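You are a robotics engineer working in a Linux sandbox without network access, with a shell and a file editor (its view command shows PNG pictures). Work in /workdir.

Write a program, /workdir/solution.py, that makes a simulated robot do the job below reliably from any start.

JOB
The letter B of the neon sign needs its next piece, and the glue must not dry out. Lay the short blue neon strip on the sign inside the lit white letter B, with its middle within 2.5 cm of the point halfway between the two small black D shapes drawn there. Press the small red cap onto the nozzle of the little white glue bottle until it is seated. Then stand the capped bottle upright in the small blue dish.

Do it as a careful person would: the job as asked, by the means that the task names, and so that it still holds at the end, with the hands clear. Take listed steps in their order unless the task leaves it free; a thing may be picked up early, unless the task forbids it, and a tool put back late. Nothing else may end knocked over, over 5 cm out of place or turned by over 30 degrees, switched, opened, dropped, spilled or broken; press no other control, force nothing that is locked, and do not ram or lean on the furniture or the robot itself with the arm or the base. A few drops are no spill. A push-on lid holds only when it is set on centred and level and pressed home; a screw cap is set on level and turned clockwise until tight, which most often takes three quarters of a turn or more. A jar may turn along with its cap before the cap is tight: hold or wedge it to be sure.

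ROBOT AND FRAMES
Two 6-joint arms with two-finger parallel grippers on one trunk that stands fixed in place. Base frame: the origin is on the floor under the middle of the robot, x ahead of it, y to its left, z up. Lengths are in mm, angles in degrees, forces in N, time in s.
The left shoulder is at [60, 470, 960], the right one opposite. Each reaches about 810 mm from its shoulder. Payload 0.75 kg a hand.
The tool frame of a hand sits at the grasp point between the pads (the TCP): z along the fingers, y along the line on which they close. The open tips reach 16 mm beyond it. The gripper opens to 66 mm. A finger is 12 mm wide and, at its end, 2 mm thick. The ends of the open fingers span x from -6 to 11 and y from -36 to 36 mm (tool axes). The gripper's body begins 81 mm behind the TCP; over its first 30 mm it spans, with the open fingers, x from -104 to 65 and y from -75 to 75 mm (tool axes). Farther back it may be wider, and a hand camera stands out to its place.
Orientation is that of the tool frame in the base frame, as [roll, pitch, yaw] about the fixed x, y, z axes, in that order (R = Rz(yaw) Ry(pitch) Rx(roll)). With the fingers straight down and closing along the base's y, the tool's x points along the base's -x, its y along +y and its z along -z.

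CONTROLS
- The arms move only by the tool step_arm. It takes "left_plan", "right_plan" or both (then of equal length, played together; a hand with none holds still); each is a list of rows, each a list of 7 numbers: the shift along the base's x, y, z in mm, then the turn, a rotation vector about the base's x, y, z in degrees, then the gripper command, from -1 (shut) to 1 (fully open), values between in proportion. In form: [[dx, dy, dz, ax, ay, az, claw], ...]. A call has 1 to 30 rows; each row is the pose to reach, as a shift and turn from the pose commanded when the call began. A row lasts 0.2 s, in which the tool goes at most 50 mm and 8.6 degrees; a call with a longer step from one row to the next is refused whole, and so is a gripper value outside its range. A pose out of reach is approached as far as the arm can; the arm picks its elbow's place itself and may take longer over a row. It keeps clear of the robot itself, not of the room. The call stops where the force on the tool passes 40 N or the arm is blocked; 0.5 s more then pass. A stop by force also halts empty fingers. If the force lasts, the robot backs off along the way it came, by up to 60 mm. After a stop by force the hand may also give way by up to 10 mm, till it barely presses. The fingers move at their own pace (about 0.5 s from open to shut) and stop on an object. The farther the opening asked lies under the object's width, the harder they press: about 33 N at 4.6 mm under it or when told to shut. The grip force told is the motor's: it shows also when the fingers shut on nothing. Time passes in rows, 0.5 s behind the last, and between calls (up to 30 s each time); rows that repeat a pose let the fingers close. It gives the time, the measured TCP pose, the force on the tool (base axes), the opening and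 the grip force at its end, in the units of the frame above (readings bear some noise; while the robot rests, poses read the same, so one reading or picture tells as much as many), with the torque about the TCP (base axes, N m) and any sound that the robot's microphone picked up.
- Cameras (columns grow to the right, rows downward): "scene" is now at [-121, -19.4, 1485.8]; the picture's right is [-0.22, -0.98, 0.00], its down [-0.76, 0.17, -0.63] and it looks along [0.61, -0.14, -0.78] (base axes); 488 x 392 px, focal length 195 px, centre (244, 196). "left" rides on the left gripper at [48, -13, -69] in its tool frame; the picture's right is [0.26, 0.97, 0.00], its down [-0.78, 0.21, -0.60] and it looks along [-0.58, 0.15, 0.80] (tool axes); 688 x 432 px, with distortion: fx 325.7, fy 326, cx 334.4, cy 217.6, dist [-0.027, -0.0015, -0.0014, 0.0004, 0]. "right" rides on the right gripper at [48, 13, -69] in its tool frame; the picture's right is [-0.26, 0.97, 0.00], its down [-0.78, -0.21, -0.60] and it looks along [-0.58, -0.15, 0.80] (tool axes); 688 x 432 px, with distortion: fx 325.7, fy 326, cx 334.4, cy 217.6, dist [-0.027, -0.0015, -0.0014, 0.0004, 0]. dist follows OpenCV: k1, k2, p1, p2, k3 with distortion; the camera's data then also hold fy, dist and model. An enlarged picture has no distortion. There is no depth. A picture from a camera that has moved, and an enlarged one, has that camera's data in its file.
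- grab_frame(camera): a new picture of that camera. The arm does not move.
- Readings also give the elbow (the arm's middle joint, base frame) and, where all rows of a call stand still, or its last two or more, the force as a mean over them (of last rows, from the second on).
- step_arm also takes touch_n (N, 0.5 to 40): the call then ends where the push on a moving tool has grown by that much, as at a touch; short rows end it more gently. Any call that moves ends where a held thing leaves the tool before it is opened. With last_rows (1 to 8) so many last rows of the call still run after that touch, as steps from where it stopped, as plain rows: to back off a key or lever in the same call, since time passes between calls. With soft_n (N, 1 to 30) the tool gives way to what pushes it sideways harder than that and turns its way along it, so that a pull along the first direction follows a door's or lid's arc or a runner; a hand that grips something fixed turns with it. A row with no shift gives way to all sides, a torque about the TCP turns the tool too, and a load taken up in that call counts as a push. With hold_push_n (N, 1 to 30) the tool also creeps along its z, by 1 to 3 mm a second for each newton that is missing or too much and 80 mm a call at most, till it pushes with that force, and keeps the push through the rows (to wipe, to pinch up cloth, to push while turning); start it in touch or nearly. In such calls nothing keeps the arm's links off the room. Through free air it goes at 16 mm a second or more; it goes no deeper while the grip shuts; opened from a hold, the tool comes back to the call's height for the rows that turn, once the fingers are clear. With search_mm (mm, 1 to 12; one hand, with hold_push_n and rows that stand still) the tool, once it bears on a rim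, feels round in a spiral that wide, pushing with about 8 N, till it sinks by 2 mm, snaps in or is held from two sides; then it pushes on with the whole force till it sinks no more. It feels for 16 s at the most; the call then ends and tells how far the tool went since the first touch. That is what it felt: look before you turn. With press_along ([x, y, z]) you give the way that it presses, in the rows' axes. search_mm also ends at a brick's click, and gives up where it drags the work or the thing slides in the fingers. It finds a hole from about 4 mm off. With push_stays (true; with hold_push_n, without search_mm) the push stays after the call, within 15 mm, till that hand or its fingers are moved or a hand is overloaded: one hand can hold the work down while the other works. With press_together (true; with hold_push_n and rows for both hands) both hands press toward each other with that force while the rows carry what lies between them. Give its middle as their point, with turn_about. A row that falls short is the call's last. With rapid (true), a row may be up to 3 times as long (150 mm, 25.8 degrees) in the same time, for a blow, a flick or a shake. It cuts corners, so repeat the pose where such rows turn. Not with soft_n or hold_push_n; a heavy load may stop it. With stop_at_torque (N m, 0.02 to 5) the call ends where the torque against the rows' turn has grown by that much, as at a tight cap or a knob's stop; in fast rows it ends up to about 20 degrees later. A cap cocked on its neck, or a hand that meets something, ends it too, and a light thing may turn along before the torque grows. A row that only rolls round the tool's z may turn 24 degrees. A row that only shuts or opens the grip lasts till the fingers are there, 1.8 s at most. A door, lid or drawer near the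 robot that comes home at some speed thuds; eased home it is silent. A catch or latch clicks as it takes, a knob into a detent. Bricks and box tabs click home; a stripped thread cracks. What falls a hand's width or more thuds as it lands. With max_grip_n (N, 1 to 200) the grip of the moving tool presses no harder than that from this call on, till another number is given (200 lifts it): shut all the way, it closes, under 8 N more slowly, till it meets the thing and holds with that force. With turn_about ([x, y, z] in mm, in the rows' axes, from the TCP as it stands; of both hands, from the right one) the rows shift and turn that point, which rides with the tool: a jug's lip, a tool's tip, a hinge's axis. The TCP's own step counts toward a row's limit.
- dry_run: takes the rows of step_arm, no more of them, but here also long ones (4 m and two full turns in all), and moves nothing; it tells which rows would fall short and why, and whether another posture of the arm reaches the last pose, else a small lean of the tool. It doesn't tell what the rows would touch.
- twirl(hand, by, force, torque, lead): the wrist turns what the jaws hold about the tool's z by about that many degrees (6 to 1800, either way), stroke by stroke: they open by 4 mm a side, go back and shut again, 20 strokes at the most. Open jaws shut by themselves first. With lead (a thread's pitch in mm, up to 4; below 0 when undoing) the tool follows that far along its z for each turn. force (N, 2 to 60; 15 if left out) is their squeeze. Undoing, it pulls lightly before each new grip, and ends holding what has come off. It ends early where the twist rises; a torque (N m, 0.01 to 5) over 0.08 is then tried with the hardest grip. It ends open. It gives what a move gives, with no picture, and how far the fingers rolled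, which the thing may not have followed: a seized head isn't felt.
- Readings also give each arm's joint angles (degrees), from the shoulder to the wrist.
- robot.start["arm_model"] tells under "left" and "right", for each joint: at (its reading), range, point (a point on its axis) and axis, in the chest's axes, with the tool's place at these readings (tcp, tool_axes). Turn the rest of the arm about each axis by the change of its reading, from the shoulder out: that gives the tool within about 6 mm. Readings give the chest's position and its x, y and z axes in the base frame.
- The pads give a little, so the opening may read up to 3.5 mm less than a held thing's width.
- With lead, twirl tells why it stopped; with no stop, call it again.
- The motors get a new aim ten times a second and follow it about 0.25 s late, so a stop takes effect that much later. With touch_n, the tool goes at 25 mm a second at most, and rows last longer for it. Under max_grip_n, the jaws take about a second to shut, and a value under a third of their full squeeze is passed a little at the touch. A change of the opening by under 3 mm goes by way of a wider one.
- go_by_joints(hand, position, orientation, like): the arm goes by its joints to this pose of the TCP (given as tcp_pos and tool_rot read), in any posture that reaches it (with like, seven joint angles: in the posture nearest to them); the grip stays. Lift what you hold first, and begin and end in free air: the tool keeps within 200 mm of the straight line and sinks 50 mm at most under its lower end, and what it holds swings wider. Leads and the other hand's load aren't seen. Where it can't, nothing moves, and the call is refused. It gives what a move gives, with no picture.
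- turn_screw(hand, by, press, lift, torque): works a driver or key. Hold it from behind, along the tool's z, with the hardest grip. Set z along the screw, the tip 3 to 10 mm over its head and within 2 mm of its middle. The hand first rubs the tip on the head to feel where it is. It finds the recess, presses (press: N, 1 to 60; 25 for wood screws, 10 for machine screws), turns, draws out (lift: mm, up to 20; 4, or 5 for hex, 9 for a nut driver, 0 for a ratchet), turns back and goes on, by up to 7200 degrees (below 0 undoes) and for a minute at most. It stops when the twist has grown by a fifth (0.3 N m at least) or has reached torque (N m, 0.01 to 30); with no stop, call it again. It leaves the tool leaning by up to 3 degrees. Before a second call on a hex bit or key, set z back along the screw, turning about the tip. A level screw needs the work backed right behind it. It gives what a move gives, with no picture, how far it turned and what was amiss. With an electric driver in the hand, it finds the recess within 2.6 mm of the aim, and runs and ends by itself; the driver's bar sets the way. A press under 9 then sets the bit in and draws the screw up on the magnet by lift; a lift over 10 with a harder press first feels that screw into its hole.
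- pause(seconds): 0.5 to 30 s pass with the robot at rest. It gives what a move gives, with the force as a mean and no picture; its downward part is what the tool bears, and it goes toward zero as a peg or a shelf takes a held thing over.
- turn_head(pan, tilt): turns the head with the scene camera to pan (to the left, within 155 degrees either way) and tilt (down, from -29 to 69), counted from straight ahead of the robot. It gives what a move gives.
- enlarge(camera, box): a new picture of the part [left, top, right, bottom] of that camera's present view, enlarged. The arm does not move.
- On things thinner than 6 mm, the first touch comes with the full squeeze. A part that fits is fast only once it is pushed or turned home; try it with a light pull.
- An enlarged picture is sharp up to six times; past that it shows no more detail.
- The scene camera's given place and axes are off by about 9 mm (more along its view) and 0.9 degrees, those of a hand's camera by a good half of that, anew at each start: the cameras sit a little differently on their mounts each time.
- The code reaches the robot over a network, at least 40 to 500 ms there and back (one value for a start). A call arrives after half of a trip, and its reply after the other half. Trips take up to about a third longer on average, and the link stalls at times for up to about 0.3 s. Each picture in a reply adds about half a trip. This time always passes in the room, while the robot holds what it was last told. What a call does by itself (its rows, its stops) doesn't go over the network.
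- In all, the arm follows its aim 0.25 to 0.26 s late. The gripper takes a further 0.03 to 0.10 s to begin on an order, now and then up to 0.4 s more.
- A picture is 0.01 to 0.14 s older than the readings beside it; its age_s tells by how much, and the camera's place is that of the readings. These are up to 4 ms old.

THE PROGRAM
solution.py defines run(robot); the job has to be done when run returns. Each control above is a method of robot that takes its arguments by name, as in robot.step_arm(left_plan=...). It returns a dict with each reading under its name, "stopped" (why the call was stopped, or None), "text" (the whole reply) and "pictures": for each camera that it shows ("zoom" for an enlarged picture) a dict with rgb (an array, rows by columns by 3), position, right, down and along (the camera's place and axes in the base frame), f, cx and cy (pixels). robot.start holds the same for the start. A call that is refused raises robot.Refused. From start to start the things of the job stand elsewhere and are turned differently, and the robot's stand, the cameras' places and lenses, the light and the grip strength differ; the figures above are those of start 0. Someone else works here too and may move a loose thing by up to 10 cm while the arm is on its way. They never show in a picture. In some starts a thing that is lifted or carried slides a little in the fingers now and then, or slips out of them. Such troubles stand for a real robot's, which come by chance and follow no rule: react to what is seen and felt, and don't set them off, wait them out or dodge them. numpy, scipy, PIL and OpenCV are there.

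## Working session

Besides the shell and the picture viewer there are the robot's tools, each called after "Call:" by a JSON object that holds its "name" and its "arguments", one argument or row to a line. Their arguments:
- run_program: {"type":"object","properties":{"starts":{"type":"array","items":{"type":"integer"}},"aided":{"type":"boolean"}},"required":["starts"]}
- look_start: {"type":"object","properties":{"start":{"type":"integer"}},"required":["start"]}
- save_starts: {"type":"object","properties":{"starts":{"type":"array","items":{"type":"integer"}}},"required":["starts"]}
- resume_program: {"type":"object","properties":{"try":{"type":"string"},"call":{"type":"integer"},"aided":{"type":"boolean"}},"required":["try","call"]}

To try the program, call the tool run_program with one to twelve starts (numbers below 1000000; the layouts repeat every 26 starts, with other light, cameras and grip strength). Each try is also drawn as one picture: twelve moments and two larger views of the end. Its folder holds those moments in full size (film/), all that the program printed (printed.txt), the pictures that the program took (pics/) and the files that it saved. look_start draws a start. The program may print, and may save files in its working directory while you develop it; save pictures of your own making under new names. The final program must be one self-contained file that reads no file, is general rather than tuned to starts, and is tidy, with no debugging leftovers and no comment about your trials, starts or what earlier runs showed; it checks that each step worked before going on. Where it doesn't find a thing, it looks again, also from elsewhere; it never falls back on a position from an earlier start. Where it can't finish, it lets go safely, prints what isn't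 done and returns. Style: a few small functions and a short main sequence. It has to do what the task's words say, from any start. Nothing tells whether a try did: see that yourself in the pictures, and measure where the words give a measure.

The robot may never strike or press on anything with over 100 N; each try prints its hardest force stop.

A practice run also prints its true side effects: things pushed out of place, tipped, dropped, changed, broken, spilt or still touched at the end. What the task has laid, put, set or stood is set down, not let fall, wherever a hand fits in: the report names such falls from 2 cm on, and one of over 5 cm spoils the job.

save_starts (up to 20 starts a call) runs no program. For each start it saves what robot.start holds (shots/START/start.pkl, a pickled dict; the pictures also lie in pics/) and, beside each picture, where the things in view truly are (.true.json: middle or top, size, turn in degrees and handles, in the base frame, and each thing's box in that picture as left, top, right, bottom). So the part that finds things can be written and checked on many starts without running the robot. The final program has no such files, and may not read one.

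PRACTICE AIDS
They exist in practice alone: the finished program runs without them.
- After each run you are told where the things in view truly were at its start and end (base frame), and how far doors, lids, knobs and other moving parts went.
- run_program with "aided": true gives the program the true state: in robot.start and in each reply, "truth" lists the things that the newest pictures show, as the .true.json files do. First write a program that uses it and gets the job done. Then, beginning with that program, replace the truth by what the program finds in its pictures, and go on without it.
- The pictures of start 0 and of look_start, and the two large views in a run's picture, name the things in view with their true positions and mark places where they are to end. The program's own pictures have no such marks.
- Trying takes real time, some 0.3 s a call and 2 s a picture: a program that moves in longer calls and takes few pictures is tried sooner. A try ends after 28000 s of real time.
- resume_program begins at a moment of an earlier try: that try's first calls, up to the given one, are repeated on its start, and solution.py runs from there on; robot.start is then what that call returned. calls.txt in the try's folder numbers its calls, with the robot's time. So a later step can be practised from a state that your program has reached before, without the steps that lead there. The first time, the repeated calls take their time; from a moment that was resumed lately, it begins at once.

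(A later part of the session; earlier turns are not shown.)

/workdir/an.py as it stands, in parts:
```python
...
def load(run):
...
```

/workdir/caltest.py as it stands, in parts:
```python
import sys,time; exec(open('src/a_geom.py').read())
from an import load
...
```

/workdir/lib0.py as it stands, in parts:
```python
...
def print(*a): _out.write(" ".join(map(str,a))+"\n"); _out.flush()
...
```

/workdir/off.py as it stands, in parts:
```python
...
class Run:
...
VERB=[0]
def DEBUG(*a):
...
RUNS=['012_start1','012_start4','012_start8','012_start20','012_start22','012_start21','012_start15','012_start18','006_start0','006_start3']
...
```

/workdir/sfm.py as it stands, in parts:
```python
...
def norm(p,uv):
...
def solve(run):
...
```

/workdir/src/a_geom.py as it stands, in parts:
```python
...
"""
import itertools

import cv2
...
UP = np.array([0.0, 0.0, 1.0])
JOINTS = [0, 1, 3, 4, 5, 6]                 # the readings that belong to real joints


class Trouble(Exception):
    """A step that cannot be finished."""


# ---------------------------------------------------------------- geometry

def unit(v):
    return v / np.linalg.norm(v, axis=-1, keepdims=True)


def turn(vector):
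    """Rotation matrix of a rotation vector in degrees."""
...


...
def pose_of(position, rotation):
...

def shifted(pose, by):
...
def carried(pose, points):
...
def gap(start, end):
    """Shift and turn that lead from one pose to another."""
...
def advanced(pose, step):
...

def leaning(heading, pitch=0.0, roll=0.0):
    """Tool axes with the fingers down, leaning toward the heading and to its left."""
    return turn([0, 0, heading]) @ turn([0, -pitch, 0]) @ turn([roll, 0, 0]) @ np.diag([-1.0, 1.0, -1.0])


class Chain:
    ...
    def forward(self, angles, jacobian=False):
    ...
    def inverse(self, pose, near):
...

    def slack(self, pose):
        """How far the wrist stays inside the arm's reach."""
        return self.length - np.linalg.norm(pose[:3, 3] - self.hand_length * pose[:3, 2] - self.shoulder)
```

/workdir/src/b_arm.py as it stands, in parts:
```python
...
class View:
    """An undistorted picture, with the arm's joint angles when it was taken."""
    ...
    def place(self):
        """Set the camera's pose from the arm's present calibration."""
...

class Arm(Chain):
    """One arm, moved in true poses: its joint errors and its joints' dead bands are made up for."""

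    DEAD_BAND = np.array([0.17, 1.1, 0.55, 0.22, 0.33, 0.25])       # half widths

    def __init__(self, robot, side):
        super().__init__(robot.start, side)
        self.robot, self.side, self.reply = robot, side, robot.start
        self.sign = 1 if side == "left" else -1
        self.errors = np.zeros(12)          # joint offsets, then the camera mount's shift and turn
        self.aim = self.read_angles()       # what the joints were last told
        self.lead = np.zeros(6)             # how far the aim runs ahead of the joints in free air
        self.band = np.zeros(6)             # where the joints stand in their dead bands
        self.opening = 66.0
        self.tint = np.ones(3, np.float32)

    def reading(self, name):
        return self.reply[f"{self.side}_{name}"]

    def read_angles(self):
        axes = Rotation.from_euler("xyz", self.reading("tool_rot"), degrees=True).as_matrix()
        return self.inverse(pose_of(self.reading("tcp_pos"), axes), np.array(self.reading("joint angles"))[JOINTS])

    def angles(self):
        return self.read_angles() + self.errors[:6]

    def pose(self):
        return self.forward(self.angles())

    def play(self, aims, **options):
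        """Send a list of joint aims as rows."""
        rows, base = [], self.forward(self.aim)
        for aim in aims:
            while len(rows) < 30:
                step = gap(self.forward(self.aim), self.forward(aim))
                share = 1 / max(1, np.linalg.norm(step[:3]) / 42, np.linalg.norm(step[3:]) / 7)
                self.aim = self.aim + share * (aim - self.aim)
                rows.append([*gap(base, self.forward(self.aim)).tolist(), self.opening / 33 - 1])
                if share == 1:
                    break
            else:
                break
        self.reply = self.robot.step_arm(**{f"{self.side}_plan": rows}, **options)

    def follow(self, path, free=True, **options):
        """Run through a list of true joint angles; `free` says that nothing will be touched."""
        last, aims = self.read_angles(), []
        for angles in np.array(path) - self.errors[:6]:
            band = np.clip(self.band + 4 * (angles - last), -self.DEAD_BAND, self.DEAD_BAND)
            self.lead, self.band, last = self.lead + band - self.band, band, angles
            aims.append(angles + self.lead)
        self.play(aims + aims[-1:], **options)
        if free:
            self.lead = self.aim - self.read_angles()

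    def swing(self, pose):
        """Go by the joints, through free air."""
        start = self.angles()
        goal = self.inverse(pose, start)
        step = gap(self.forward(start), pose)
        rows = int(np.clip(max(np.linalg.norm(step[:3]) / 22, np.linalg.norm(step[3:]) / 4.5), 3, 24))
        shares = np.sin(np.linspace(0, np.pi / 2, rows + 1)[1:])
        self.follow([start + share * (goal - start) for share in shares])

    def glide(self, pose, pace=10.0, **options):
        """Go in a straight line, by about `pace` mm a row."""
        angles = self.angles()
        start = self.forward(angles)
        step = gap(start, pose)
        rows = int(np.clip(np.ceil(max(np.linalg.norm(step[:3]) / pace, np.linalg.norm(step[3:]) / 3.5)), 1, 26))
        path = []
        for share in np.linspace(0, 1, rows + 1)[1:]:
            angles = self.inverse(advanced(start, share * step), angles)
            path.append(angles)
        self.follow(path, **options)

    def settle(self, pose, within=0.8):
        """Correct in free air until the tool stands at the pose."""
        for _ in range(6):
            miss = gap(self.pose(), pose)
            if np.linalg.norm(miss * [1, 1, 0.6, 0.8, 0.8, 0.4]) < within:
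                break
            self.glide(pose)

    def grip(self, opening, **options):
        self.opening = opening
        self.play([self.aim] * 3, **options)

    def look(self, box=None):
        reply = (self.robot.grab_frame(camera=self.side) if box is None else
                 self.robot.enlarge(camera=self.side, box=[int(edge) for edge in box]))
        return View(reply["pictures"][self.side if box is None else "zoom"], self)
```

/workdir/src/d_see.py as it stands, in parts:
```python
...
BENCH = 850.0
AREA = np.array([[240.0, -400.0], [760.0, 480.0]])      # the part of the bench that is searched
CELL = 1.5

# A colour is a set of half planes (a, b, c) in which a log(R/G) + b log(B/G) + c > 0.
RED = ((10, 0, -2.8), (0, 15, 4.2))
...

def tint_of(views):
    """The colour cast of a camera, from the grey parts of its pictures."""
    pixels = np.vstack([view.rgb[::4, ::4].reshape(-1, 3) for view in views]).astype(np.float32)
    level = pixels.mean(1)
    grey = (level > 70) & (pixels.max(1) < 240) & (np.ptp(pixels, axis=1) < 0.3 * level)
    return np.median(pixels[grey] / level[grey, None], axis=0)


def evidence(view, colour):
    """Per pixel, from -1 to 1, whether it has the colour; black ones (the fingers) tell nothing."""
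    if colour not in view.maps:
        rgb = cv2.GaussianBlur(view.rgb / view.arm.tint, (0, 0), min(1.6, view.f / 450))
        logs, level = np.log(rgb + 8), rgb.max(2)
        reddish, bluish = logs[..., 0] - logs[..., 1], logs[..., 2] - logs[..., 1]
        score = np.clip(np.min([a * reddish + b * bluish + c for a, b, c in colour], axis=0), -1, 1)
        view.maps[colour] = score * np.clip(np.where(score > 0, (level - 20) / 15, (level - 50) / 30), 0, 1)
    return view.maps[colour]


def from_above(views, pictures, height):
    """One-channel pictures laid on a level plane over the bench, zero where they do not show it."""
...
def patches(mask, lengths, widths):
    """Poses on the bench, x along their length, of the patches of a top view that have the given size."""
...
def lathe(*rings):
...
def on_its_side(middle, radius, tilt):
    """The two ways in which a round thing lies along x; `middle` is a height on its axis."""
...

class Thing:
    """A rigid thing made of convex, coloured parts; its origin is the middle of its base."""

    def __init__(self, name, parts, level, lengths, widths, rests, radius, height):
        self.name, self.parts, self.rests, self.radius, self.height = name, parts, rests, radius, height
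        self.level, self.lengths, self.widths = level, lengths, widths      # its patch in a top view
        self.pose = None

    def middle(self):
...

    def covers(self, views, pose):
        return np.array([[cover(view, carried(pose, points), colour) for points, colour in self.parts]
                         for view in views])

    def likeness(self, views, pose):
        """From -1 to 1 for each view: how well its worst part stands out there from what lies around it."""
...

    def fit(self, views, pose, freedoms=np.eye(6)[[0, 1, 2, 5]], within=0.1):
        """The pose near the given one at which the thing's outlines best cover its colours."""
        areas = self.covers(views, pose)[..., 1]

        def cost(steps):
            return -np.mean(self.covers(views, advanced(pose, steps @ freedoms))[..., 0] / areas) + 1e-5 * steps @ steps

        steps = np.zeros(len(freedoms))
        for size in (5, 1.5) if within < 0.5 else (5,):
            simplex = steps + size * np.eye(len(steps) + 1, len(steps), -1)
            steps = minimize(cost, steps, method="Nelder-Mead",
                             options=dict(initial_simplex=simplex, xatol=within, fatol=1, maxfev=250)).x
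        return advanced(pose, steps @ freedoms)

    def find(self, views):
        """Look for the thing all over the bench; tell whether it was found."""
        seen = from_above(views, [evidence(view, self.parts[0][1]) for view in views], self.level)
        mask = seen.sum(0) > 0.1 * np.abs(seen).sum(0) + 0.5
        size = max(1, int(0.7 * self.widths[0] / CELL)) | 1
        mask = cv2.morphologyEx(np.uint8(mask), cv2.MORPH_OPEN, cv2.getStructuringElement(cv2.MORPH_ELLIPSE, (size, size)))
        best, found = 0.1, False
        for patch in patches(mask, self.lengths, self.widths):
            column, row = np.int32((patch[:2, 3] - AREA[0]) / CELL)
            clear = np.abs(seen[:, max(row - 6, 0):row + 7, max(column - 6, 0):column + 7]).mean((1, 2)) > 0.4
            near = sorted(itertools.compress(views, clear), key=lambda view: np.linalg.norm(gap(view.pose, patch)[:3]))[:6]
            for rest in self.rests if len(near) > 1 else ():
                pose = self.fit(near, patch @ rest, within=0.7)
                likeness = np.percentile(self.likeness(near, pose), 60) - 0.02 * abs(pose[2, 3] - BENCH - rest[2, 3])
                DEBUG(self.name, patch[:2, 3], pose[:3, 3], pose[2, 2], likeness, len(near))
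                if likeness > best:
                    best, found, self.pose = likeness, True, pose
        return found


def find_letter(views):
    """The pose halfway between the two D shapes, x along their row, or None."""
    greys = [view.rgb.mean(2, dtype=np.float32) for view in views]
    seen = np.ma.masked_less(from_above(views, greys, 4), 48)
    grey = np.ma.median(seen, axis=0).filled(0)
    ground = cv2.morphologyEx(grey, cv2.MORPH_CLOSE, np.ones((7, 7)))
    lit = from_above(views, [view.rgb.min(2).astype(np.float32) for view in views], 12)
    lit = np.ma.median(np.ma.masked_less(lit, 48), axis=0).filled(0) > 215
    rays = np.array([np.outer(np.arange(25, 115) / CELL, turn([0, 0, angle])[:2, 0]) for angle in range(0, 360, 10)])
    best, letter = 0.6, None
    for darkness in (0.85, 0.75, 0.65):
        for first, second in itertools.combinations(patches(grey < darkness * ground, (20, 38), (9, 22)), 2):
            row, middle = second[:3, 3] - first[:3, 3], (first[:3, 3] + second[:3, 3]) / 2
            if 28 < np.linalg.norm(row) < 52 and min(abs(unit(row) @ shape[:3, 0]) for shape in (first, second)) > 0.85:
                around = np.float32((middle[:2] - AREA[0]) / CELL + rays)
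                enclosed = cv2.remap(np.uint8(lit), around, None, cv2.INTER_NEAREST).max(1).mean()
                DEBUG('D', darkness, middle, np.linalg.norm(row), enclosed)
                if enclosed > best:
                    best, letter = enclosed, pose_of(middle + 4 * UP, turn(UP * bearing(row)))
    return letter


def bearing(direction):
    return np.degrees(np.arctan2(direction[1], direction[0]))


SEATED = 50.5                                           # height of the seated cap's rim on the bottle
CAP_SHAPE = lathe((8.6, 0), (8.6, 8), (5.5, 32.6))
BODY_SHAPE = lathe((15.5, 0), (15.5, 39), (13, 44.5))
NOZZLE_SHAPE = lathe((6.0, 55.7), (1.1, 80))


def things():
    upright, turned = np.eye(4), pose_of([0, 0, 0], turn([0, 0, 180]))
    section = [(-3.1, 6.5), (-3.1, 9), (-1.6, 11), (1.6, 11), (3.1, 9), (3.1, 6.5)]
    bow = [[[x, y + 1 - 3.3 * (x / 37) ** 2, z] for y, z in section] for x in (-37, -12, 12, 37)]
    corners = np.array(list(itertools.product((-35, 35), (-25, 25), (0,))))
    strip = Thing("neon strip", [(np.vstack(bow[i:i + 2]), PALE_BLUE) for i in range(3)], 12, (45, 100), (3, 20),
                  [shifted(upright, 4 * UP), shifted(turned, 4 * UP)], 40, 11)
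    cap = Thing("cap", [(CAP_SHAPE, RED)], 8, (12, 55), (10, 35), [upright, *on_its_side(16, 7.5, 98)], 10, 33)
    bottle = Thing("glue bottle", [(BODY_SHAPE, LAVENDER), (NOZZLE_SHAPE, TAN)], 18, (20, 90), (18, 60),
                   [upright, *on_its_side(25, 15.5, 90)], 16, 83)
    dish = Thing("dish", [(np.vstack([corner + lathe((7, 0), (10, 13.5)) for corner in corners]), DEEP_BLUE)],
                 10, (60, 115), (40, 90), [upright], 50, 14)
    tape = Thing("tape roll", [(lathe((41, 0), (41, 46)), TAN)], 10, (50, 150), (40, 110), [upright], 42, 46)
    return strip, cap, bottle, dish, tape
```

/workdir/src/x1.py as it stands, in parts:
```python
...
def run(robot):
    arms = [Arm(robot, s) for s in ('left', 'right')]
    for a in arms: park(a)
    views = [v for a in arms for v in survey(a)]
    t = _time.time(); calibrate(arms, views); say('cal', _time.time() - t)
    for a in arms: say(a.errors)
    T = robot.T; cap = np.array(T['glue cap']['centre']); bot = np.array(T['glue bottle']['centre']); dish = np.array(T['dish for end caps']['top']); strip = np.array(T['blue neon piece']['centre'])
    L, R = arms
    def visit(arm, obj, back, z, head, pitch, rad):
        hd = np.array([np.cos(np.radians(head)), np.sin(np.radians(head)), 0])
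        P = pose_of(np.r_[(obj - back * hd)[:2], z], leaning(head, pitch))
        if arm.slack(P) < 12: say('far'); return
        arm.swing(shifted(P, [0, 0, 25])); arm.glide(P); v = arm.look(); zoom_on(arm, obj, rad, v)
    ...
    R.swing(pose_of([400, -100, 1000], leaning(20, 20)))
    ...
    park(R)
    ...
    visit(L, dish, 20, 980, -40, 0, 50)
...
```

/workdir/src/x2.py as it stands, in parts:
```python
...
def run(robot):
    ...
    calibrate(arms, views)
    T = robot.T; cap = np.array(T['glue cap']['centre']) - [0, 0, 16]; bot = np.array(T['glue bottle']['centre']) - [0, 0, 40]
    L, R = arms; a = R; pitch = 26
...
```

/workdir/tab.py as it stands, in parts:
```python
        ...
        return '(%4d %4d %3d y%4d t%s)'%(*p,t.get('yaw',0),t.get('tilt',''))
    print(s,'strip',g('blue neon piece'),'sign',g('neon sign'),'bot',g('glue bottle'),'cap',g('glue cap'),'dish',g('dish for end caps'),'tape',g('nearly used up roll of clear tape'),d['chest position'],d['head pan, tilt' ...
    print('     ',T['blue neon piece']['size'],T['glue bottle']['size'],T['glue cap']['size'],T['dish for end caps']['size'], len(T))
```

View /workdir/v/a.png

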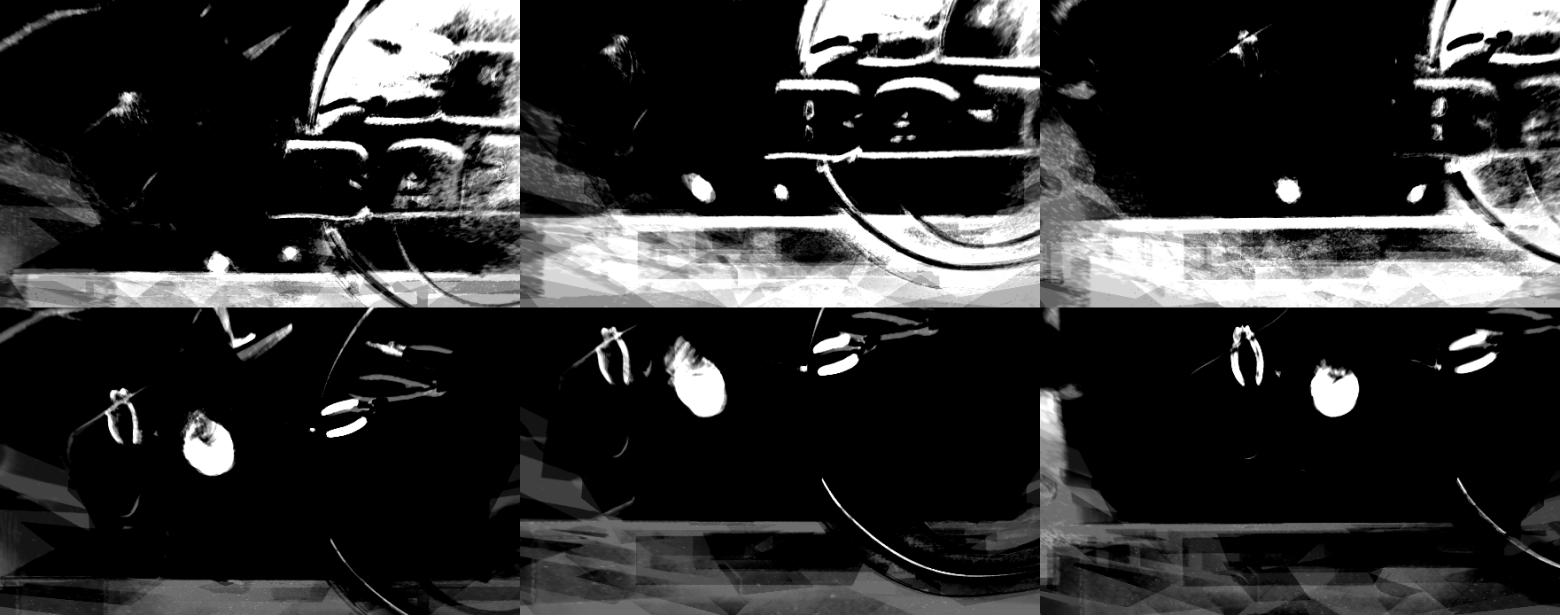

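```bash
cd /workdir; python3 - <<'E'
s=open('/workdir/src/d_see.py').read()
old=s[s.index("# A colour is"):s.index("def tint_of")]
new='''# A colour is the dimmest level at which it can be told, then half planes (a, b, c) in which
# a log(R/G) + b log(B/G) + c > 0.
RED = (20, (10, 0, -2.8), (0, 15, 4.2))
TAN = (45, (20, -20, -2.6), (-20, -20, 1.2))
LAVENDER = (55, (40, 40, -1.8), (0, -20, 4.5), (30, 0, 1.8), (-30, 0, 3.6))
PALE_BLUE = (55, (-12, 12, -2.6), (-20, 0, -1.4))
DEEP_BLUE = (20, (-10, 10, -3.2), (-20, 0, -2.0))


'''
s=s.replace(old,new)
s=s.replace("for a, b, c in colour]","for a, b, c in colour[1:]]").replace("(level - 20) / 15","(level - colour[0]) / 15")
old=s[s.index("    def find(self"):s.index("def find_letter")]
new='''    def guesses(self, views):
        """Patches of the thing's colour and size on which the views agree, each with the views that show it."""
        seen = from_above(views, [evidence(view, self.parts[0][1]) for view in views], self.level)
        size = int(0.7 * self.widths[0] / CELL) | 1
        disc = cv2.getStructuringElement(cv2.MORPH_ELLIPSE, (size, size))
        found = []
        for agreement in (0.1, 0.45, 0.75):
            mask = cv2.morphologyEx(np.uint8(seen.sum(0) > agreement * np.abs(seen).sum(0) + 0.5), cv2.MORPH_OPEN, disc)
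            for patch in patches(mask, self.lengths, self.widths):
                if all(np.linalg.norm(patch[:3, 3] - other) > 8 for other in found):
                    found.append(patch[:3, 3])
                    column, row = np.maximum(np.int32((patch[:2, 3] - AREA[0]) / CELL) - 6, 0)
                    shown = itertools.compress(views, np.abs(seen[:, row:row + 13, column:column + 13]).mean((1, 2)) > 0.4)
                    yield patch, sorted(shown, key=lambda view: np.linalg.norm(view.pose[:3, 3] - patch[:3, 3]))[:6]

    def find(self, views):
        """Look for the thing all over the bench, rather near its last place; tell whether it was found."""
        best, last = 0.0, self.pose
        for patch, near in self.guesses(views):
            for rest in self.rests if len(near) > 1 else ():
                pose = self.fit(near, patch @ rest, within=0.7)
                score = np.percentile(self.likeness(near, pose), 60) - 0.02 * abs(pose[2, 3] - BENCH - rest[2, 3])
                if last is None:
                    score -= 0.3 * (pose[2, 2] < 0.8)
                else:
                    score -= 0.002 * max(0, np.linalg.norm(pose[:2, 3] - last[:2, 3]) - 130)
                DEBUG(self.name, patch[:2, 3], pose[:3, 3], pose[2, 2], score, len(near))
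                if score > max(best, self.least):
                    best, self.pose = score, pose
        return best > 0


'''
s=s.replace(old,new)
s=s.replace("rests, radius, height):\n        self.name","rests, radius, height, least):\n        self.least = least\n        self.name")
s=s.replace("40, 11)","40, 11, 0.25)").replace("10, 33)","10, 33, 0.42)").replace("16, 83)","16, 83, 0.2)").replace("50, 14)","50, 14, 0.3)").replace("42, 46)","42, 46, 0.0)")
s=s.replace("[(lathe((41, 0), (41, 46)), TAN)], 10, (50, 150), (40, 110)","[(lathe((41, 0), (41, 20)), TAN)], 5, (70, 125), (60, 100)")
open('/workdir/src/d_see.py','w').write(s)
E
cat > tfind.py <<'E'
from off import *
import off
NAMES=['blue neon piece','glue cap','glue bottle','dish for end caps','nearly used up roll of clear tape']
for run in (sys.argv[1:] or RUNS):
    r=Run(run); V=r.views[:20]; out=run; t0=time.time()
    for th,n in zip(things(),NAMES):
        c=np.array(r.T[n].get('centre') or r.T[n]['top']); C=[]
        off.DEBUG=lambda *a:C.append(a)
        ok=th.find(V); good=max([k[4] for k in C if np.linalg.norm(k[2][:2]-c[:2])<15 and k[3]>.8],default=-1); bad=max([k[4] for k in C if not(np.linalg.norm(k[2][:2]-c[:2])<15 and k[3]>.8)],default=-1)
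        out+=f" | {th.name[:4]} {len(C)} {good:.2f}/{bad:.2f} "
        if ok: out+=f"{np.r_[th.pose[:2,3]-c[:2],th.pose[2,3]].round().astype(int)}"
    print(out,round(time.time()-t0))
E
python3 tfind.py
```

```text
012_start1 | neon 2 0.58/-1.00 [  3  -1 853] | cap 15 0.68/0.18 [  3  -2 847] | glue 27 0.48/-0.23 [  2  -1 848] | dish 1 0.80/-1.00 [  2  -1 847] | tape 1 0.44/-1.00 [  3  -1 845] 6
012_start4 | neon 2 0.49/-1.00 [  1  -2 855] | cap 24 0.75/0.33 [ -1  -1 849] | glue 24 0.41/-0.16 [  0  -1 849] | dish 1 0.70/-1.00 [  0  -1 850] | tape 0 -1.00/-1.00  5
012_start8 | neon 2 0.68/-1.00 [  9  -3 854] | cap 24 0.71/0.21 [  6  -2 848] | glue 18 0.36/-0.46 [  6  -2 849] | dish 2 0.69/0.53 [  7  -2 848] | tape 2 0.49/-1.00 [  9  -2 844] 5
012_start20 | neon 4 0.58/-1.00 [  5   3 858] | cap 30 0.71/0.28 [  4   2 850] | glue 12 0.46/-0.59 [  1   1 852] | dish 1 0.85/-1.00 [  2   2 852] | tape 1 0.39/-1.00 [  5   3 848] 5
012_start22 | neon 2 0.59/-1.00 [  0   1 852] | cap 18 0.70/0.31 [ -3   0 847] | glue 9 0.43/-0.61 [ -3   0 847] | dish 1 0.71/-1.00 [ -3   1 847] | tape 1 0.29/-1.00 [  0   2 843] 4
012_start21 | neon 4 0.54/0.23 [  3  -8 854] | cap 15 0.64/0.29 [  0  -5 849] | glue 27 0.45/-0.37 [  2  -5 849] | dish 1 0.56/-1.00 [  3  -5 849] | tape 1 0.43/-1.00 [  4  -7 846] 5
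012_start15 | neon 2 0.55/-1.00 [ -1  -6 852] | cap 18 0.71/0.07 [ -4  -4 848] | glue 30 0.49/-0.25 [ -1  -3 846] | dish 1 0.79/-1.00 [ -2  -5 847] | tape 0 -1.00/-1.00  5
012_start18 | neon 2 0.57/-1.00 [  5  -5 853] | cap 27 0.72/0.25 [  1  -5 848] | glue 12 0.43/-0.66 [  5  -4 846] | dish 1 0.88/-1.00 [  2  -3 851] | tape 1 0.27/-1.00 [  6  -4 843] 5
006_start0 | neon 2 0.64/-1.00 [  1  -8 857] | cap 15 0.71/0.27 [  0  -6 849] | glue 33 0.49/-0.34 [  0  -7 852] | dish 1 0.80/-1.00 [  3  -6 851] | tape 1 0.21/-1.00 [  2  -8 848] 6
006_start3 | neon 2 0.69/-1.00 [  3   3 853] | cap 12 0.65/0.24 [  1   2 848] | glue 30 0.35/-0.18 [  2   2 846] | dish 1 0.76/-1.00 [  1   2 847] | tape 1 0.46/-1.00 [  1   3 846] 5
```

```bash
cd /workdir; python3 - <<'E'
s=open('src/a_geom.py').read()
s=s.replace("import itertools\n","import copy\nimport itertools\n")
s=s.replace('''class Trouble(Exception):
    """A step that cannot be finished."""
''','''class Trouble(Exception):
    """A step that cannot be finished."""


class Setback(Trouble):
    """Something went wrong, but the step can be begun again."""
''')
old=s[s.index("    def slack"):]
new='''    def solve(self, pose):
        """Joint angles for a pose, well inside their ranges and with the wrist bent, or None."""
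        nearest = self.forward(self.zero * [0, 1, 1, 1, 1, 1])
        heading = bearing(pose[:3, 3] - self.shoulder) - bearing(nearest[:3, 3] - self.shoulder)
        for roll in (0, 130, -130):
            angles = self.inverse(pose, [heading * self.axes[0, 2], 25, 75, 0, 60, roll])
            if (np.abs(gap(self.forward(angles), pose)).max() < 0.5 and angles[4] > 10 and abs(angles[3]) < 110
                    and np.all(np.abs(angles - self.limits) > 10)):
                return angles
        return None

    def reach(self, poses):
        """From the shoulder to the wrist."""
        return poses[..., :3, 3] - self.hand_length * poses[..., :3, 2] - self.shoulder

    def drawn_in(self, pose):
        """The pose, brought nearer to the shoulder if the arm would be stretched."""
        reach = self.reach(pose)
        return shifted(pose, -max(0, np.linalg.norm(reach) + 25 - self.length) * unit(reach * [1, 1, 0]))
'''
s=s.replace(old,new)
s=s.replace('''def leaning(''','''def bearing(direction):
    return np.degrees(np.arctan2(direction[1], direction[0]))


def spun(angle):
    return pose_of([0, 0, 0], turn(angle * UP))


def leaning(''')
open('src/a_geom.py','w').write(s)
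s=open('src/d_see.py').read()
s=s.replace('''def bearing(direction):
    return np.degrees(np.arctan2(direction[1], direction[0]))


''','')
open('src/d_see.py','w').write(s)
E
cat > t.py <<'E'
from off import *
r=Run('012_start1')
for a in r.arms.values():
    print(a.zero,a.limits,a.axes.round(2),a.points.round(0),a.length,a.hand_length)
    print(a.forward(np.array([0,25,75,0,60,0.])))
    for p in ([380,-60,870],[430,50,900],[300,100,870]):
        p=np.array(p)*[1,-a.sign,1]; h=bearing(p-a.shoulder); print(a.solve(pose_of(p,leaning(h,26))),a.solve(pose_of(p,leaning(h+160,-35))))
E
python3 t.py
```

```text
[49.57  3.   82.12  0.03 95.45 49.43] [[-175. -104.    2. -175. -105. -175.]
 [ 175.   70.  178.  175.  126.  175.]] [[ 0.    0.   -1.  ]
 [ 0.76  0.65  0.  ]
 [ 0.76  0.65  0.  ]
 [-0.65  0.76 -0.09]
 [ 0.76  0.65 -0.  ]
 [ 0.01 -0.01  1.  ]] [[  60.  470.  912.]
 [  60.  470.  960.]
 [ 109.  413. 1256.]
 [ 238.  261. 1274.]
 [ 303.  186. 1282.]
 [ 302.  186. 1177.]] 605.8750767517704 199.7091384989681
[[ -0.94  -0.     0.34 604.57]
 [ -0.     1.     0.   470.24]
 [ -0.34  -0.    -0.94 967.02]
 [  0.     0.     0.     1.  ]]
[52.05 24.45 97.55  0.   32.05 -0.05] [ 46.62  23.29 103.23  35.21  25.32 126.14]
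[54.58 45.25 54.23  0.   54.56 -0.05] [ 50.35  41.51  64.3   20.06  43.38 144.86]
[67.18 42.25 65.71  0.   46.08 -0.05] [ 62.79  39.64  73.84  23.61  36.31 140.18]
[-32.12   2.46  85.77  -0.01  93.91 -32.1 ] [[-175. -104.    2. -175. -105. -175.]
 [ 175.   70.  178.  175.  126.  175.]] [[ 0.    0.    1.  ]
 [ 0.53  0.85  0.  ]
 [ 0.53  0.85  0.  ]
 [ 0.85 -0.53  0.03]
 [ 0.53  0.85 -0.  ]
 [-0.03  0.02 -1.  ]] [[  60. -470.  912.]
 [  60. -470.  960.]
 [ 121. -508. 1257.]
 [ 291. -615. 1263.]
 [ 375. -668. 1266.]
 [ 372. -666. 1162.]] 605.9035087259655 199.73747770511184
[[  -0.94    0.      0.34  604.56]
 [   0.      1.      0.   -469.78]
 [  -0.34    0.     -0.94  966.9 ]
 [   0.      0.      0.      1.  ]]
[52.01 24.39 97.62 -0.   32.03 -0.04] [  57.43   23.22  103.32  -35.24   25.29 -126.21]
[54.55 45.16 54.38 -0.   54.51 -0.04] [  58.77   41.41   64.45  -20.08   43.32 -144.93]
[67.16 42.16 65.85 -0.   46.03 -0.04] [  71.53   39.55   73.99  -23.63   36.25 -140.25]
```

```bash
cd /workdir; python3 - <<'E'
s=open('src/a_geom.py').read()
s=s.replace('''        nearest = self.forward(self.zero * [0, 1, 1, 1, 1, 1])
        heading = bearing(pose[:3, 3] - self.shoulder) - bearing(nearest[:3, 3] - self.shoulder)
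''','''        waist = bearing(self.reach(pose)) * self.axes[0, 2]
''').replace("[heading * self.axes[0, 2], 25,","[waist, 25,")
open('src/a_geom.py','w').write(s)
s=open('src/b_arm.py').read()
old=s[s.index("class Arm(Chain)"):]
new='''class Arm(Chain):
    """One arm, moved in true poses: its joint errors and its joints' dead bands are made up for."""

    DEAD_BAND = np.array([0.17, 1.1, 0.55, 0.22, 0.33, 0.25])       # half widths
    STIFFNESS = np.array([43, 265, 227, 10.4, 37, 10.4])            # N m per radian

    def __init__(self, robot, side):
        super().__init__(robot.start, side)
        self.robot, self.side, self.reply = robot, side, robot.start
        self.sign = 1 if side == "left" else -1
        self.errors = np.zeros(12)          # joint offsets, then the camera mount's shift and turn
        self.tint = np.ones(3, np.float32)  # the camera's colour cast
        self.wide = None                    # the last whole picture
        self.aim = self.read_angles()       # what the joints were last told
        self.lead = np.zeros(6)             # how far the aim runs ahead of the joints in free air
        self.band = np.zeros(6)             # where the joints stand in their dead bands
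        self.opening = OPEN
        self.heard = ""
        self.load, self.held = None, None   # the thing in the fingers and its pose in the tool frame

    def reading(self, name):
        return self.reply[f"{self.side}_{name}"]

    def read_angles(self):
        axes = Rotation.from_euler("xyz", self.reading("tool_rot"), degrees=True).as_matrix()
        return self.inverse(pose_of(self.reading("tcp_pos"), axes), np.array(self.reading("joint angles"))[JOINTS])

    def angles(self):
        return self.read_angles() + self.errors[:6]

    def pose(self):
        return self.forward(self.angles())

    def play(self, aims, **options):
        """Send joint aims as rows; tell whether all of them ran. Raises Setback if the load is lost."""
        rows = [self.aim]
        for aim in aims:
            step = gap(self.forward(rows[-1]), self.forward(aim))
            count = int(max(np.linalg.norm(step[:3]) / 40, np.linalg.norm(step[3:]) / 6.5)) + 1
            rows += list(np.linspace(rows[-1], aim, count + 1)[1:])
        for first in range(1, len(rows), 30):
            base, batch = self.forward(self.aim), rows[first:first + 30]
            plan = [[*gap(base, self.forward(aim)).tolist(), 2 * self.opening / OPEN - 1] for aim in batch]
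            self.reply = self.robot.step_arm(**{f"{self.side}_plan": plan}, **options)
            self.aim, self.heard = batch[-1], self.heard + str(self.reply.get("heard", ""))
            if self.reply["stopped"]:
                self.aim, self.lead, self.band = self.read_angles(), np.zeros(6), np.zeros(6)
                break
        if self.load is not None:
            self.load.pose = self.pose() @ self.held
            if self.reading("width") < 0.55 * self.load.width:
                name, self.load, self.opening = self.load.name, None, OPEN
                raise Setback(f"the {name} slipped out of the fingers")
        return not self.reply["stopped"]

    def follow(self, path, free=True):
        """Run through a list of true joint angles; `free` says that nothing will be touched."""
        last, aims = self.read_angles(), []
        for angles in np.array(path) - self.errors[:6]:
            band = np.clip(self.band + 4 * (angles - last), -self.DEAD_BAND, self.DEAD_BAND)
            self.lead, self.band, last = self.lead + band - self.band, band, angles
            aims.append(angles + self.lead)
        arrived = self.play(aims + aims[-1:])
        if free:
            self.lead = self.aim - self.read_angles()
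        return arrived

    def swing(self, pose, pace=24.0):
        """Go by the joints, through free air."""
        goal = self.solve(pose)
        for _ in range(3):
            start = self.angles()
            goal = self.inverse(pose, start) if goal is None else goal
            step = gap(self.forward(start), pose)
            rows = int(max(np.linalg.norm(step[:3]) / pace, np.abs(goal - start).max() / 5)) + 2
            if self.follow([start + (goal - start) * np.sin(phase) ** 2 for phase in np.linspace(0, np.pi / 2, rows + 1)[1:]]):
                return
        raise Trouble(f"the {self.side} arm is blocked")

    def glide(self, pose, pace=10.0, free=True):
        """Go in a straight line, by about `pace` mm a row."""
        angles, path = self.angles(), []
        start = self.forward(angles)
        step = gap(start, pose)
        rows = int(max(np.linalg.norm(step[:3]) / pace, np.linalg.norm(step[3:]) / 3.5)) + 1
        for share in np.linspace(0, 1, rows + 1)[1:]:
            angles = self.inverse(advanced(start, share * step), angles)
            path.append(angles)
        return self.follow(path, free)

    def come_down(self, pose, heights):
        """Sink toward a pose by stages, each of which also corrects the place."""
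        for height in heights:
            for _ in range(3):
                self.glide(shifted(pose, height * UP), pace=2.5 + height / 8)
                if np.linalg.norm(gap(self.pose(), pose)[:2]) < 1.5 + height / 8:
                    break

    def touch_down(self, pose):
        """Sink until the tool is at the pose or rests on something; gives the height that is left."""
        for depth in (2, 4, 7):
            self.glide(shifted(pose, -depth * UP), pace=2.5, free=False)
            height = self.pose()[2, 3] - pose[2, 3]
            if height < 2:
                break
        return height

    def push_down(self, pose, newtons):
        """Press down harder by so much, and correct the tool's place sideways."""
        tool, jacobian = self.forward(self.angles(), jacobian=True)
        give = np.degrees(np.degrees(jacobian[2]) / 1000 / self.STIFFNESS)
        aim = self.aim - newtons * give + 0.7 * np.linalg.solve(jacobian, gap(tool, pose) * [1, 1, 0, 1, 1, 1])
        return self.play([(self.aim + aim) / 2, aim, aim])

    def ease(self):
        """Stop pressing."""
        aim = self.read_angles() + self.lead
        self.play([(self.aim + aim) / 2, aim])

    def grip(self, opening, **options):
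        self.opening = opening
        self.play([self.aim] * 3, **options)

    def look(self, points=None):
        """A picture from the hand's camera, enlarged around some points if they are given."""
        if points is None:
            self.wide = View(self.robot.grab_frame(camera=self.side)["pictures"][self.side], self)
            return self.wide
        eye = copy.copy(self.wide)
        eye.angles = self.read_angles()
        eye.place()
        pixels, size = eye.pixels(points), np.array(eye.rgb.shape[1::-1])
        share = np.clip(1.3 * np.max(np.ptp(pixels, axis=0) / size) + 0.12, 0.2, 1)
        corner = np.clip((pixels.min(0) + pixels.max(0) - share * size) / 2, 0, (1 - share) * size)
        box = [int(edge) for edge in (*corner, *(corner + share * size))]
        return View(self.robot.enlarge(camera=self.side, box=box)["pictures"]["zoom"], self)
'''
s=s.replace(old,new)
open('src/b_arm.py','w').write(s)
s=open('src/a_geom.py').read()
s=s.replace("JOINTS = [0","OPEN = 66.0\nJOINTS = [0")
open('src/a_geom.py','w').write(s)

s=open('src/d_see.py').read()
old=s[s.index("class Thing:"):s.index("    def covers")]
new='''@dataclass(eq=False)
class Thing:
    """A rigid thing; its origin is the middle of its base."""

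    name: str
    parts: list                 # the points and the colour of each convex part
    radius: float
    height: float
    level: float                # the height at which a top view is searched for its first part,
    lengths: tuple              # and the size of its patch there
    widths: tuple
    least: float                # the likeness that counts as a find
    rests: tuple = (np.eye(4),)
    width: float = 0.0          # between the fingers
    pose: np.ndarray = None

    def points(self):
        return carried(self.pose, np.vstack([points for points, _ in self.parts]))

    def middle(self):
        return carried(self.pose, UP * self.height / 2)

    def stands(self):
        return self.pose[2, 2] > 0.8

    def post(self):
        """An upright cylinder around it: x, y, radius and top."""
        radius, height = (self.radius, self.height) if self.stands() else (self.height / 2 + 5, 2 * self.radius)
        return [*self.middle()[:2], radius, self.middle()[2] + height / 2]

'''
s=s.replace(old,new)
s=s.replace("def fit(self, views, pose, freedoms=np.eye(6)[[0, 1, 2, 5]], within=0.1)","def fit(self, views, pose, freedoms=ON_BENCH, within=0.1)")
s=s.replace("CELL = 1.5\n","CELL = 1.5\nON_BENCH = np.eye(6)[[0, 1, 2, 5]]                      # the ways in which a resting thing may be off\n")
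old=s[s.index("def things():"):]
new='''def known_things():
    section = [(-3.1, 6.5), (-3.1, 9), (-1.6, 11), (1.6, 11), (3.1, 9), (3.1, 6.5)]
    bow = [[[x, y - 3.3 * (x / 37) ** 2, z] for y, z in section] for x in (-37, -12, 12, 37)]
    tray = np.vstack([[x, y, 0] + lathe((7, 0), (10, 13.5)) for x in (-35, 35) for y in (-25, 25)])
    return (Thing("neon strip", [(np.vstack(bow[i:i + 2]), PALE_BLUE) for i in range(3)], radius=40, height=11,
                  level=12, lengths=(45, 100), widths=(3, 20), least=0.25, width=6,
                  rests=[shifted(spun(yaw), 4 * UP) for yaw in (0, 180)]),
            Thing("cap", [(CAP_SHAPE, RED)], radius=10, height=33, level=8, lengths=(12, 55), widths=(10, 35),
                  least=0.42, width=19, rests=[np.eye(4), *on_its_side(16, 7.5, 98)]),
            Thing("glue bottle", [(BODY_SHAPE, LAVENDER), (NOZZLE_SHAPE, TAN)], radius=16, height=83, level=18,
                  lengths=(20, 90), widths=(18, 60), least=0.2, width=31, rests=[np.eye(4), *on_its_side(25, 15.5, 90)]),
            Thing("dish", [(tray, DEEP_BLUE)], radius=52, height=14, level=10, lengths=(60, 125), widths=(40, 100), least=0.3),
            Thing("tape roll", [(lathe((41, 0), (41, 20)), TAN)], radius=42, height=46, level=5, lengths=(60, 150),
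                  widths=(50, 110), least=0.1))
'''
s=s.replace(old,new)
open('src/d_see.py','w').write(s)
s=open('src/a_geom.py').read()
s=s.replace("import itertools\n","import itertools\nfrom dataclasses import dataclass\n")
open('src/a_geom.py','w').write(s)
E
cat > src/e_plan.py <<'E'


# ---------------------------------------------------------------- planning

def hand_balls(arm, opening):
    """Balls (x, y, z, radius) in the tool frame: those of the fingers, and those of the rest of the hand."""
    fingers = [(2.5, side * (opening / 2 + out), z, radius) for side in (-1, 1)
               for out, z, radius in ((0, 11, 5), (2, -4, 8), (5, -22, 11), (8, -42, 14), (11, -64, 17))]
    camera = [(50, y - 13 * arm.sign, -82, 24) for y in (-10, 10)]
    rail = [(0, y, -96, 22) for y in (-56, -28, 0, 28, 56)]
    rest = [(-80, 0, -116, 28), (-40, 0, -116, 25), (0, 0, -135, 38), (0, 0, -195, 42)]
    return np.array(fingers), np.array(camera + rail + rest)


def room_for(balls, poses, posts, floor):
    """For each tool pose, the least gap between the balls and the floor or any post."""
    centres = np.einsum("nij,bj->nbi", poses[:, :3, :3], balls[:, :3]) + poses[:, None, :3, 3]
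    gaps = [centres[..., 2] - floor]
    for x, y, radius, top in posts:
        aside = np.linalg.norm(centres[..., :2] - [x, y], axis=-1) - radius
        gaps.append(np.hypot(np.maximum(aside, 0), np.maximum(centres[..., 2] - top, 0)))
    return (np.min(gaps, axis=0) - balls[:, 3]).min(1)


def strain(arm, poses, opening, posts):
    """How awkward each tool pose is; infinite where it is out of reach or the hand has no room."""
    fingers, body = hand_balls(arm, opening)
    finger_room, room = room_for(fingers, poses, posts, BENCH - 8), room_for(body, poses, posts, BENCH + 15)
    finger_room = np.where(finger_room < 0, -1, room_for(fingers, poses, posts, 0))
    reach = arm.reach(poses)
    slack, across = arm.length - np.linalg.norm(reach, axis=1), unit(np.cross(UP, reach))
    cost = ((np.maximum(65 - slack, 0) / 25) ** 2 + (np.maximum(22 - room, 0) / 8) ** 2
            + (np.maximum(10 - finger_room, 0) / 4) ** 2 + 3 * (1 + poses[:, 2, 2])
            + 4 * np.sum(across * poses[:, :3, 2], 1) ** 2 + 2 * (1 - np.sum(across * poses[:, :3, 1], 1)))
    return np.where((slack > 12) & (room > 3) & (finger_room > 0), cost, np.inf)


def grasp_at(point, tool_point, pitch, heading=0):
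    """The tool's pose in a thing's frame, with a point of the tool on a point of the thing."""
    return pose_of(point - leaning(heading, pitch) @ tool_point, leaning(heading, pitch))


def strip_grasps():
    """Ways to hold the strip: the turn that the closing fingers give it, the grasp and a cost."""
    return [(twist, grasp_at(turn(heading * UP) @ [-back, 0, 0], [8.5, 0, 16], pitch, heading), (twist / 9) ** 2 + (back / 12) ** 2)
            for twist in range(-20, 21, 5) for heading in (0, 180) for pitch in range(0, 46, 3) for back in (3, 9, 15)]


def round_grasps(thing, grasp):
    """Ways to hold a round thing; `grasp` gives the grasp for a pitch against its axis."""
    if thing.stands():
        return [(twist, grasp(pitch), 0) for twist in range(0, 360, 10) for pitch in range(0, 46, 3)]
    return [(twist, grasp(sign * pitch), 0) for twist in (0, 180) for sign in (-1, 1) for pitch in range(42, 115, 4)]


def cap_grasps(cap):
    """The pads hold only on the cap's short, straight skirt."""
    if cap.stands():
        return round_grasps(cap, lambda pitch: grasp_at(3 * np.sin(np.radians(pitch)) * UP, [5.5, 0, 16], pitch))
    return round_grasps(cap, lambda pitch: grasp_at(4 * UP, [2.5, 0, 11], pitch))


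def bottle_grasps(bottle):
    return round_grasps(bottle, lambda pitch: grasp_at(27 * UP, [2.5, 0, 6], pitch))


def any_way_round(pose):
    """Goals, each with a cost."""
    return [(spun(0) @ pose_of(pose[:3, 3], turn(yaw * UP) @ pose[:3, :3]), 0) for yaw in range(0, 360, 10)]


def best_move(arms, thing, grasps, goals, pick_posts, place_posts):
    """The arm, twist, grasp and goal that move a thing with the least strain, or None."""
    picks = np.array([thing.pose @ spun(twist) @ grasp for twist, grasp, _ in grasps])
    goal_poses, goal_costs = map(np.array, zip(*goals))
    moves = []
    for arm in arms:
        costs = strain(arm, picks, thing.width + 2 * PLAY, pick_posts) + [cost for _, _, cost in grasps]
        for i in np.argsort(costs)[:min(150, np.isfinite(costs).sum())]:
            totals = costs[i] + goal_costs + strain(arm, goal_poses @ grasps[i][1], thing.width + PLAY, place_posts)
            moves += [(totals[j], arm, i, goal_poses[j]) for j in np.argsort(totals)[:3] if np.isfinite(totals[j])]
    for cost, arm, i, goal in sorted(moves, key=lambda move: move[0])[:80]:
        twist, grasp, _ = grasps[i]
        if arm.solve(picks[i]) is not None and arm.solve(goal @ grasp) is not None:
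            DEBUG('move', thing.name, arm.side, 'cost', cost, 'twist', twist, 'pitch', np.degrees(np.arccos(-grasp[2, 2])), 'slack', *[arm.length - np.linalg.norm(arm.reach(p)) for p in (picks[i], goal @ grasp)], arm.solve(picks[i]).round(), arm.solve(goal @ grasp).round())
            return arm, twist, grasp, goal
    return None
E
sed -i 's/^OPEN = 66.0/OPEN = 66.0                                 # the widest opening of the fingers\nPLAY = 10.0                                 # between a finger and a thing that it is about to take/' src/a_geom.py
sed -i 's/things()/known_things()/' tfind.py
cat > tplan.py <<'E'
from off import *
import json,off
r=Run('012_start1'); arms=list(r.arms.values()); VERB[0]=0
L=[]
off.DEBUG=lambda *a:L.append(a)
for s in range(26):
    T={}
    for f in glob.glob(f'/workdir/shots/{s}/pics/*.true.json'):
        d=json.load(open(f)); d=d if isinstance(d,list) else d.get('things',d.get('truth',list(d.values())[0]))
        for t in d: T[t['name']]=t
    g=lambda n:np.array((T[n].get('centre') or T[n].get('top'))[:2])
    strip,cap,bottle,dish,tape=TH=known_things(); c=g('glue cap')
    cap.pose=pose_of([*c,850],np.eye(3)); strip.pose=pose_of([*(c+[198,40]),854],np.eye(3)); tape.pose=pose_of([*(c+[192,138]),850],np.eye(3))
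    bottle.pose=pose_of([*g('glue bottle'),850],np.eye(3)); dish.pose=pose_of([*g('dish for end caps'),850],np.eye(3))
    posts=lambda *x:[t.post() for t in TH if t not in x]
    out=f'{s:2d}'; t0=time.time()
    for th,gr,goals,tg in ((strip,strip_grasps(),any_way_round(pose_of([*(c+[133,-43]),854],np.eye(3))),None),(cap,cap_grasps(cap),any_way_round(shifted(bottle.pose,SEATED*UP)),bottle),(bottle,bottle_grasps(bottle),any_way_round(shifted(dish.pose,4*UP)),dish)):
        L.clear(); m=best_move(arms,th,gr,goals,posts(th),posts(th,tg))
        if m is None: out+=' | NONE'
        else: a=L[0]; out+=f' | {a[2][0]} c{a[4]:4.1f} t{a[6]:4d} p{a[8]:3.0f} s{a[10]:4.0f}{a[11]:4.0f} {a[12][3:].astype(int)}'; th.pose=m[3]
    print(out,round(time.time()-t0,1))
E
python3 tplan.py
```

```text
 0 | r c 7.0 t  10 p 36 s  22 146 [-26  55  48] | l c 0.5 t 300 p 24 s  62 108 [ 1 49 -2] | l c 0.1 t 310 p  9 s  62 181 [ 0 67 -2] 0.8
 1 | l c 3.4 t  -5 p 36 s  50  63 [-32  52  61] | l c 0.1 t 300 p  6 s  62 157 [ 0 69  1] | l c 0.0 t 310 p  0 s 149 218 [ 0 64  5] 0.9
 2 | r c 7.0 t  10 p 36 s  22 146 [-26  55  48] | l c 0.6 t 300 p 24 s  62 151 [ 1 49 -2] | l c 0.0 t 310 p  0 s  74 192 [ 0 74  3] 0.8
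 3 | l c 3.4 t  -5 p 36 s  50  63 [-32  52  61] | l c 0.1 t 300 p  6 s  62 132 [ 0 69  1] | l c 0.0 t 310 p  0 s 123 179 [ 0 67  1] 0.9
 4 | r c 1.8 t   5 p 27 s  53 164 [-18  54  42] | r c 0.3 t  40 p 18 s 210  65 [-2 37  6] | r c 1.5 t  20 p 18 s  60  60 [-13  63  46] 0.8
 5 | l c 2.9 t  -5 p 36 s  53  68 [-30  48  54] | l c 0.0 t 310 p  3 s  65 134 [ 0 71  3] | l c 0.0 t 320 p  0 s 136 185 [ 0 66 -1] 0.8
 6 | r c 7.0 t  10 p 36 s  22 146 [-26  55  48] | l c 0.6 t 310 p 24 s  61 108 [-5 50 13] | l c 0.1 t 310 p  9 s  61 134 [ 0 68 -1] 0.8
 7 | r c 1.8 t   5 p 27 s  53 164 [-18  54  42] | r c 0.4 t  40 p 21 s 221  66 [-3 32  7] | l c 0.1 t 310 p  6 s  69 156 [ 0 69  4] 0.8
 8 | l c 7.2 t -10 p 36 s  32  44 [-23  49  41] | l c 0.1 t 310 p 12 s  68 144 [ 0 61 -1] | l c 0.0 t 320 p  0 s 112 178 [ 0 69 -2] 0.7
 9 | r c 3.3 t   5 p 36 s  46 169 [-29  50  54] | r c 0.5 t  50 p 24 s 197  62 [ 2 31 -3] | l c 0.0 t 310 p  3 s  64 131 [ 0 73  3] 0.8
10 | l c 7.2 t -10 p 36 s  29  38 [-26  52  48] | l c 0.2 t 300 p 12 s  58 103 [ 1 63 -4] | l c 0.0 t 310 p  0 s  71 125 [ 0 75 -5] 0.7
11 | l c 2.9 t  -5 p 36 s  53  68 [-30  48  54] | l c 0.0 t 310 p  3 s  65  92 [ 0 71  3] | l c 0.0 t 320 p  0 s  93 144 [ 0 71  3] 0.8
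12 | r c 7.0 t  10 p 36 s  22 146 [-26  55  48] | r c 0.7 t  50 p 27 s 170  65 [-2 30  4] | l c 0.2 t 310 p 12 s  64 156 [ 0 64  1] 0.8
13 | r c 7.0 t  10 p 36 s  22 146 [-26  55  48] | l c 0.5 t 300 p 24 s  62 168 [ 1 49 -2] | l c 0.0 t 310 p  0 s  91 120 [ 0 72  1] 0.8
14 | l c 3.4 t  -5 p 36 s  50  63 [-32  52  61] | l c 0.1 t 300 p  6 s  62 119 [ 0 69  1] | l c 0.0 t 310 p  0 s 110 150 [ 0 69  1] 0.7
15 | r c 1.8 t   5 p 27 s  53 164 [-18  54  42] | r c 0.3 t  40 p 18 s 210  61 [-2 37  6] | l c 0.5 t 310 p 18 s 118  66 [-2 49  7] 0.6
16 | r c 1.8 t   5 p 27 s  53 164 [-18  54  42] | r c 0.1 t  40 p 12 s 187  70 [-1 45  5] | l c 0.3 t 300 p 15 s  61 168 [ 1 61 -4] 0.5
17 | l c 3.4 t  -5 p 36 s  50  63 [-32  52  61] | l c 0.1 t 300 p  6 s  62 100 [ 0 69  1] | l c 0.0 t 310 p  0 s  90 152 [ 0 72  1] 0.6
18 | r c 6.8 t  10 p 36 s  21 134 [-22  52  40] | r c 0.9 t  40 p 30 s 185  60 [-6 25 10] | l c 0.5 t 310 p 24 s  63 162 [ 1 51 -3] 0.5
19 | r c 6.8 t  10 p 36 s  21 134 [-22  52  40] | r c 0.6 t  40 p 24 s 163  59 [-4 34  7] | l c 0.4 t 310 p 18 s  58 115 [ 0 58  1] 0.5
20 | r c 3.3 t   5 p 36 s  41 153 [-25  47  45] | r c 1.1 t  40 p 33 s 229  57 [ 0 16  0] | r c 1.6 t  50 p 42 s  89  61 [-10  25  13] 0.5
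21 | l c 1.9 t   0 p 27 s  57  70 [-23  57  56] | l c 0.0 t 300 p  0 s  82 115 [ 0 71 -2] | l c 0.0 t 310 p  0 s 127 173 [ 0 67 -2] 0.8
22 | r c 3.3 t   5 p 36 s  41 153 [-25  47  45] | r c 0.2 t  40 p 15 s 162  62 [ 0 45  0] | r c 0.7 t  40 p 24 s 103  56 [-3 44  7] 0.6
23 | r c 3.3 t   5 p 36 s  46 169 [-29  50  54] | r c 0.4 t  50 p 21 s 186  64 [ 1 35 -3] | l c 0.3 t 310 p 18 s  63 151 [-1 57  3] 0.5
24 | r c 7.0 t  10 p 36 s  22 146 [-26  55  48] | l c 0.5 t 300 p 24 s  62 167 [ 1 49 -2] | l c 0.0 t 310 p  0 s  90 137 [ 0 72  2] 0.5
25 | l c 3.4 t  -5 p 36 s  50  63 [-32  52  61] | l c 0.1 t 300 p  6 s  62 121 [ 0 69  1] | l c 0.0 t 310 p  0 s 111 134 [ 0 69  1] 0.6
```

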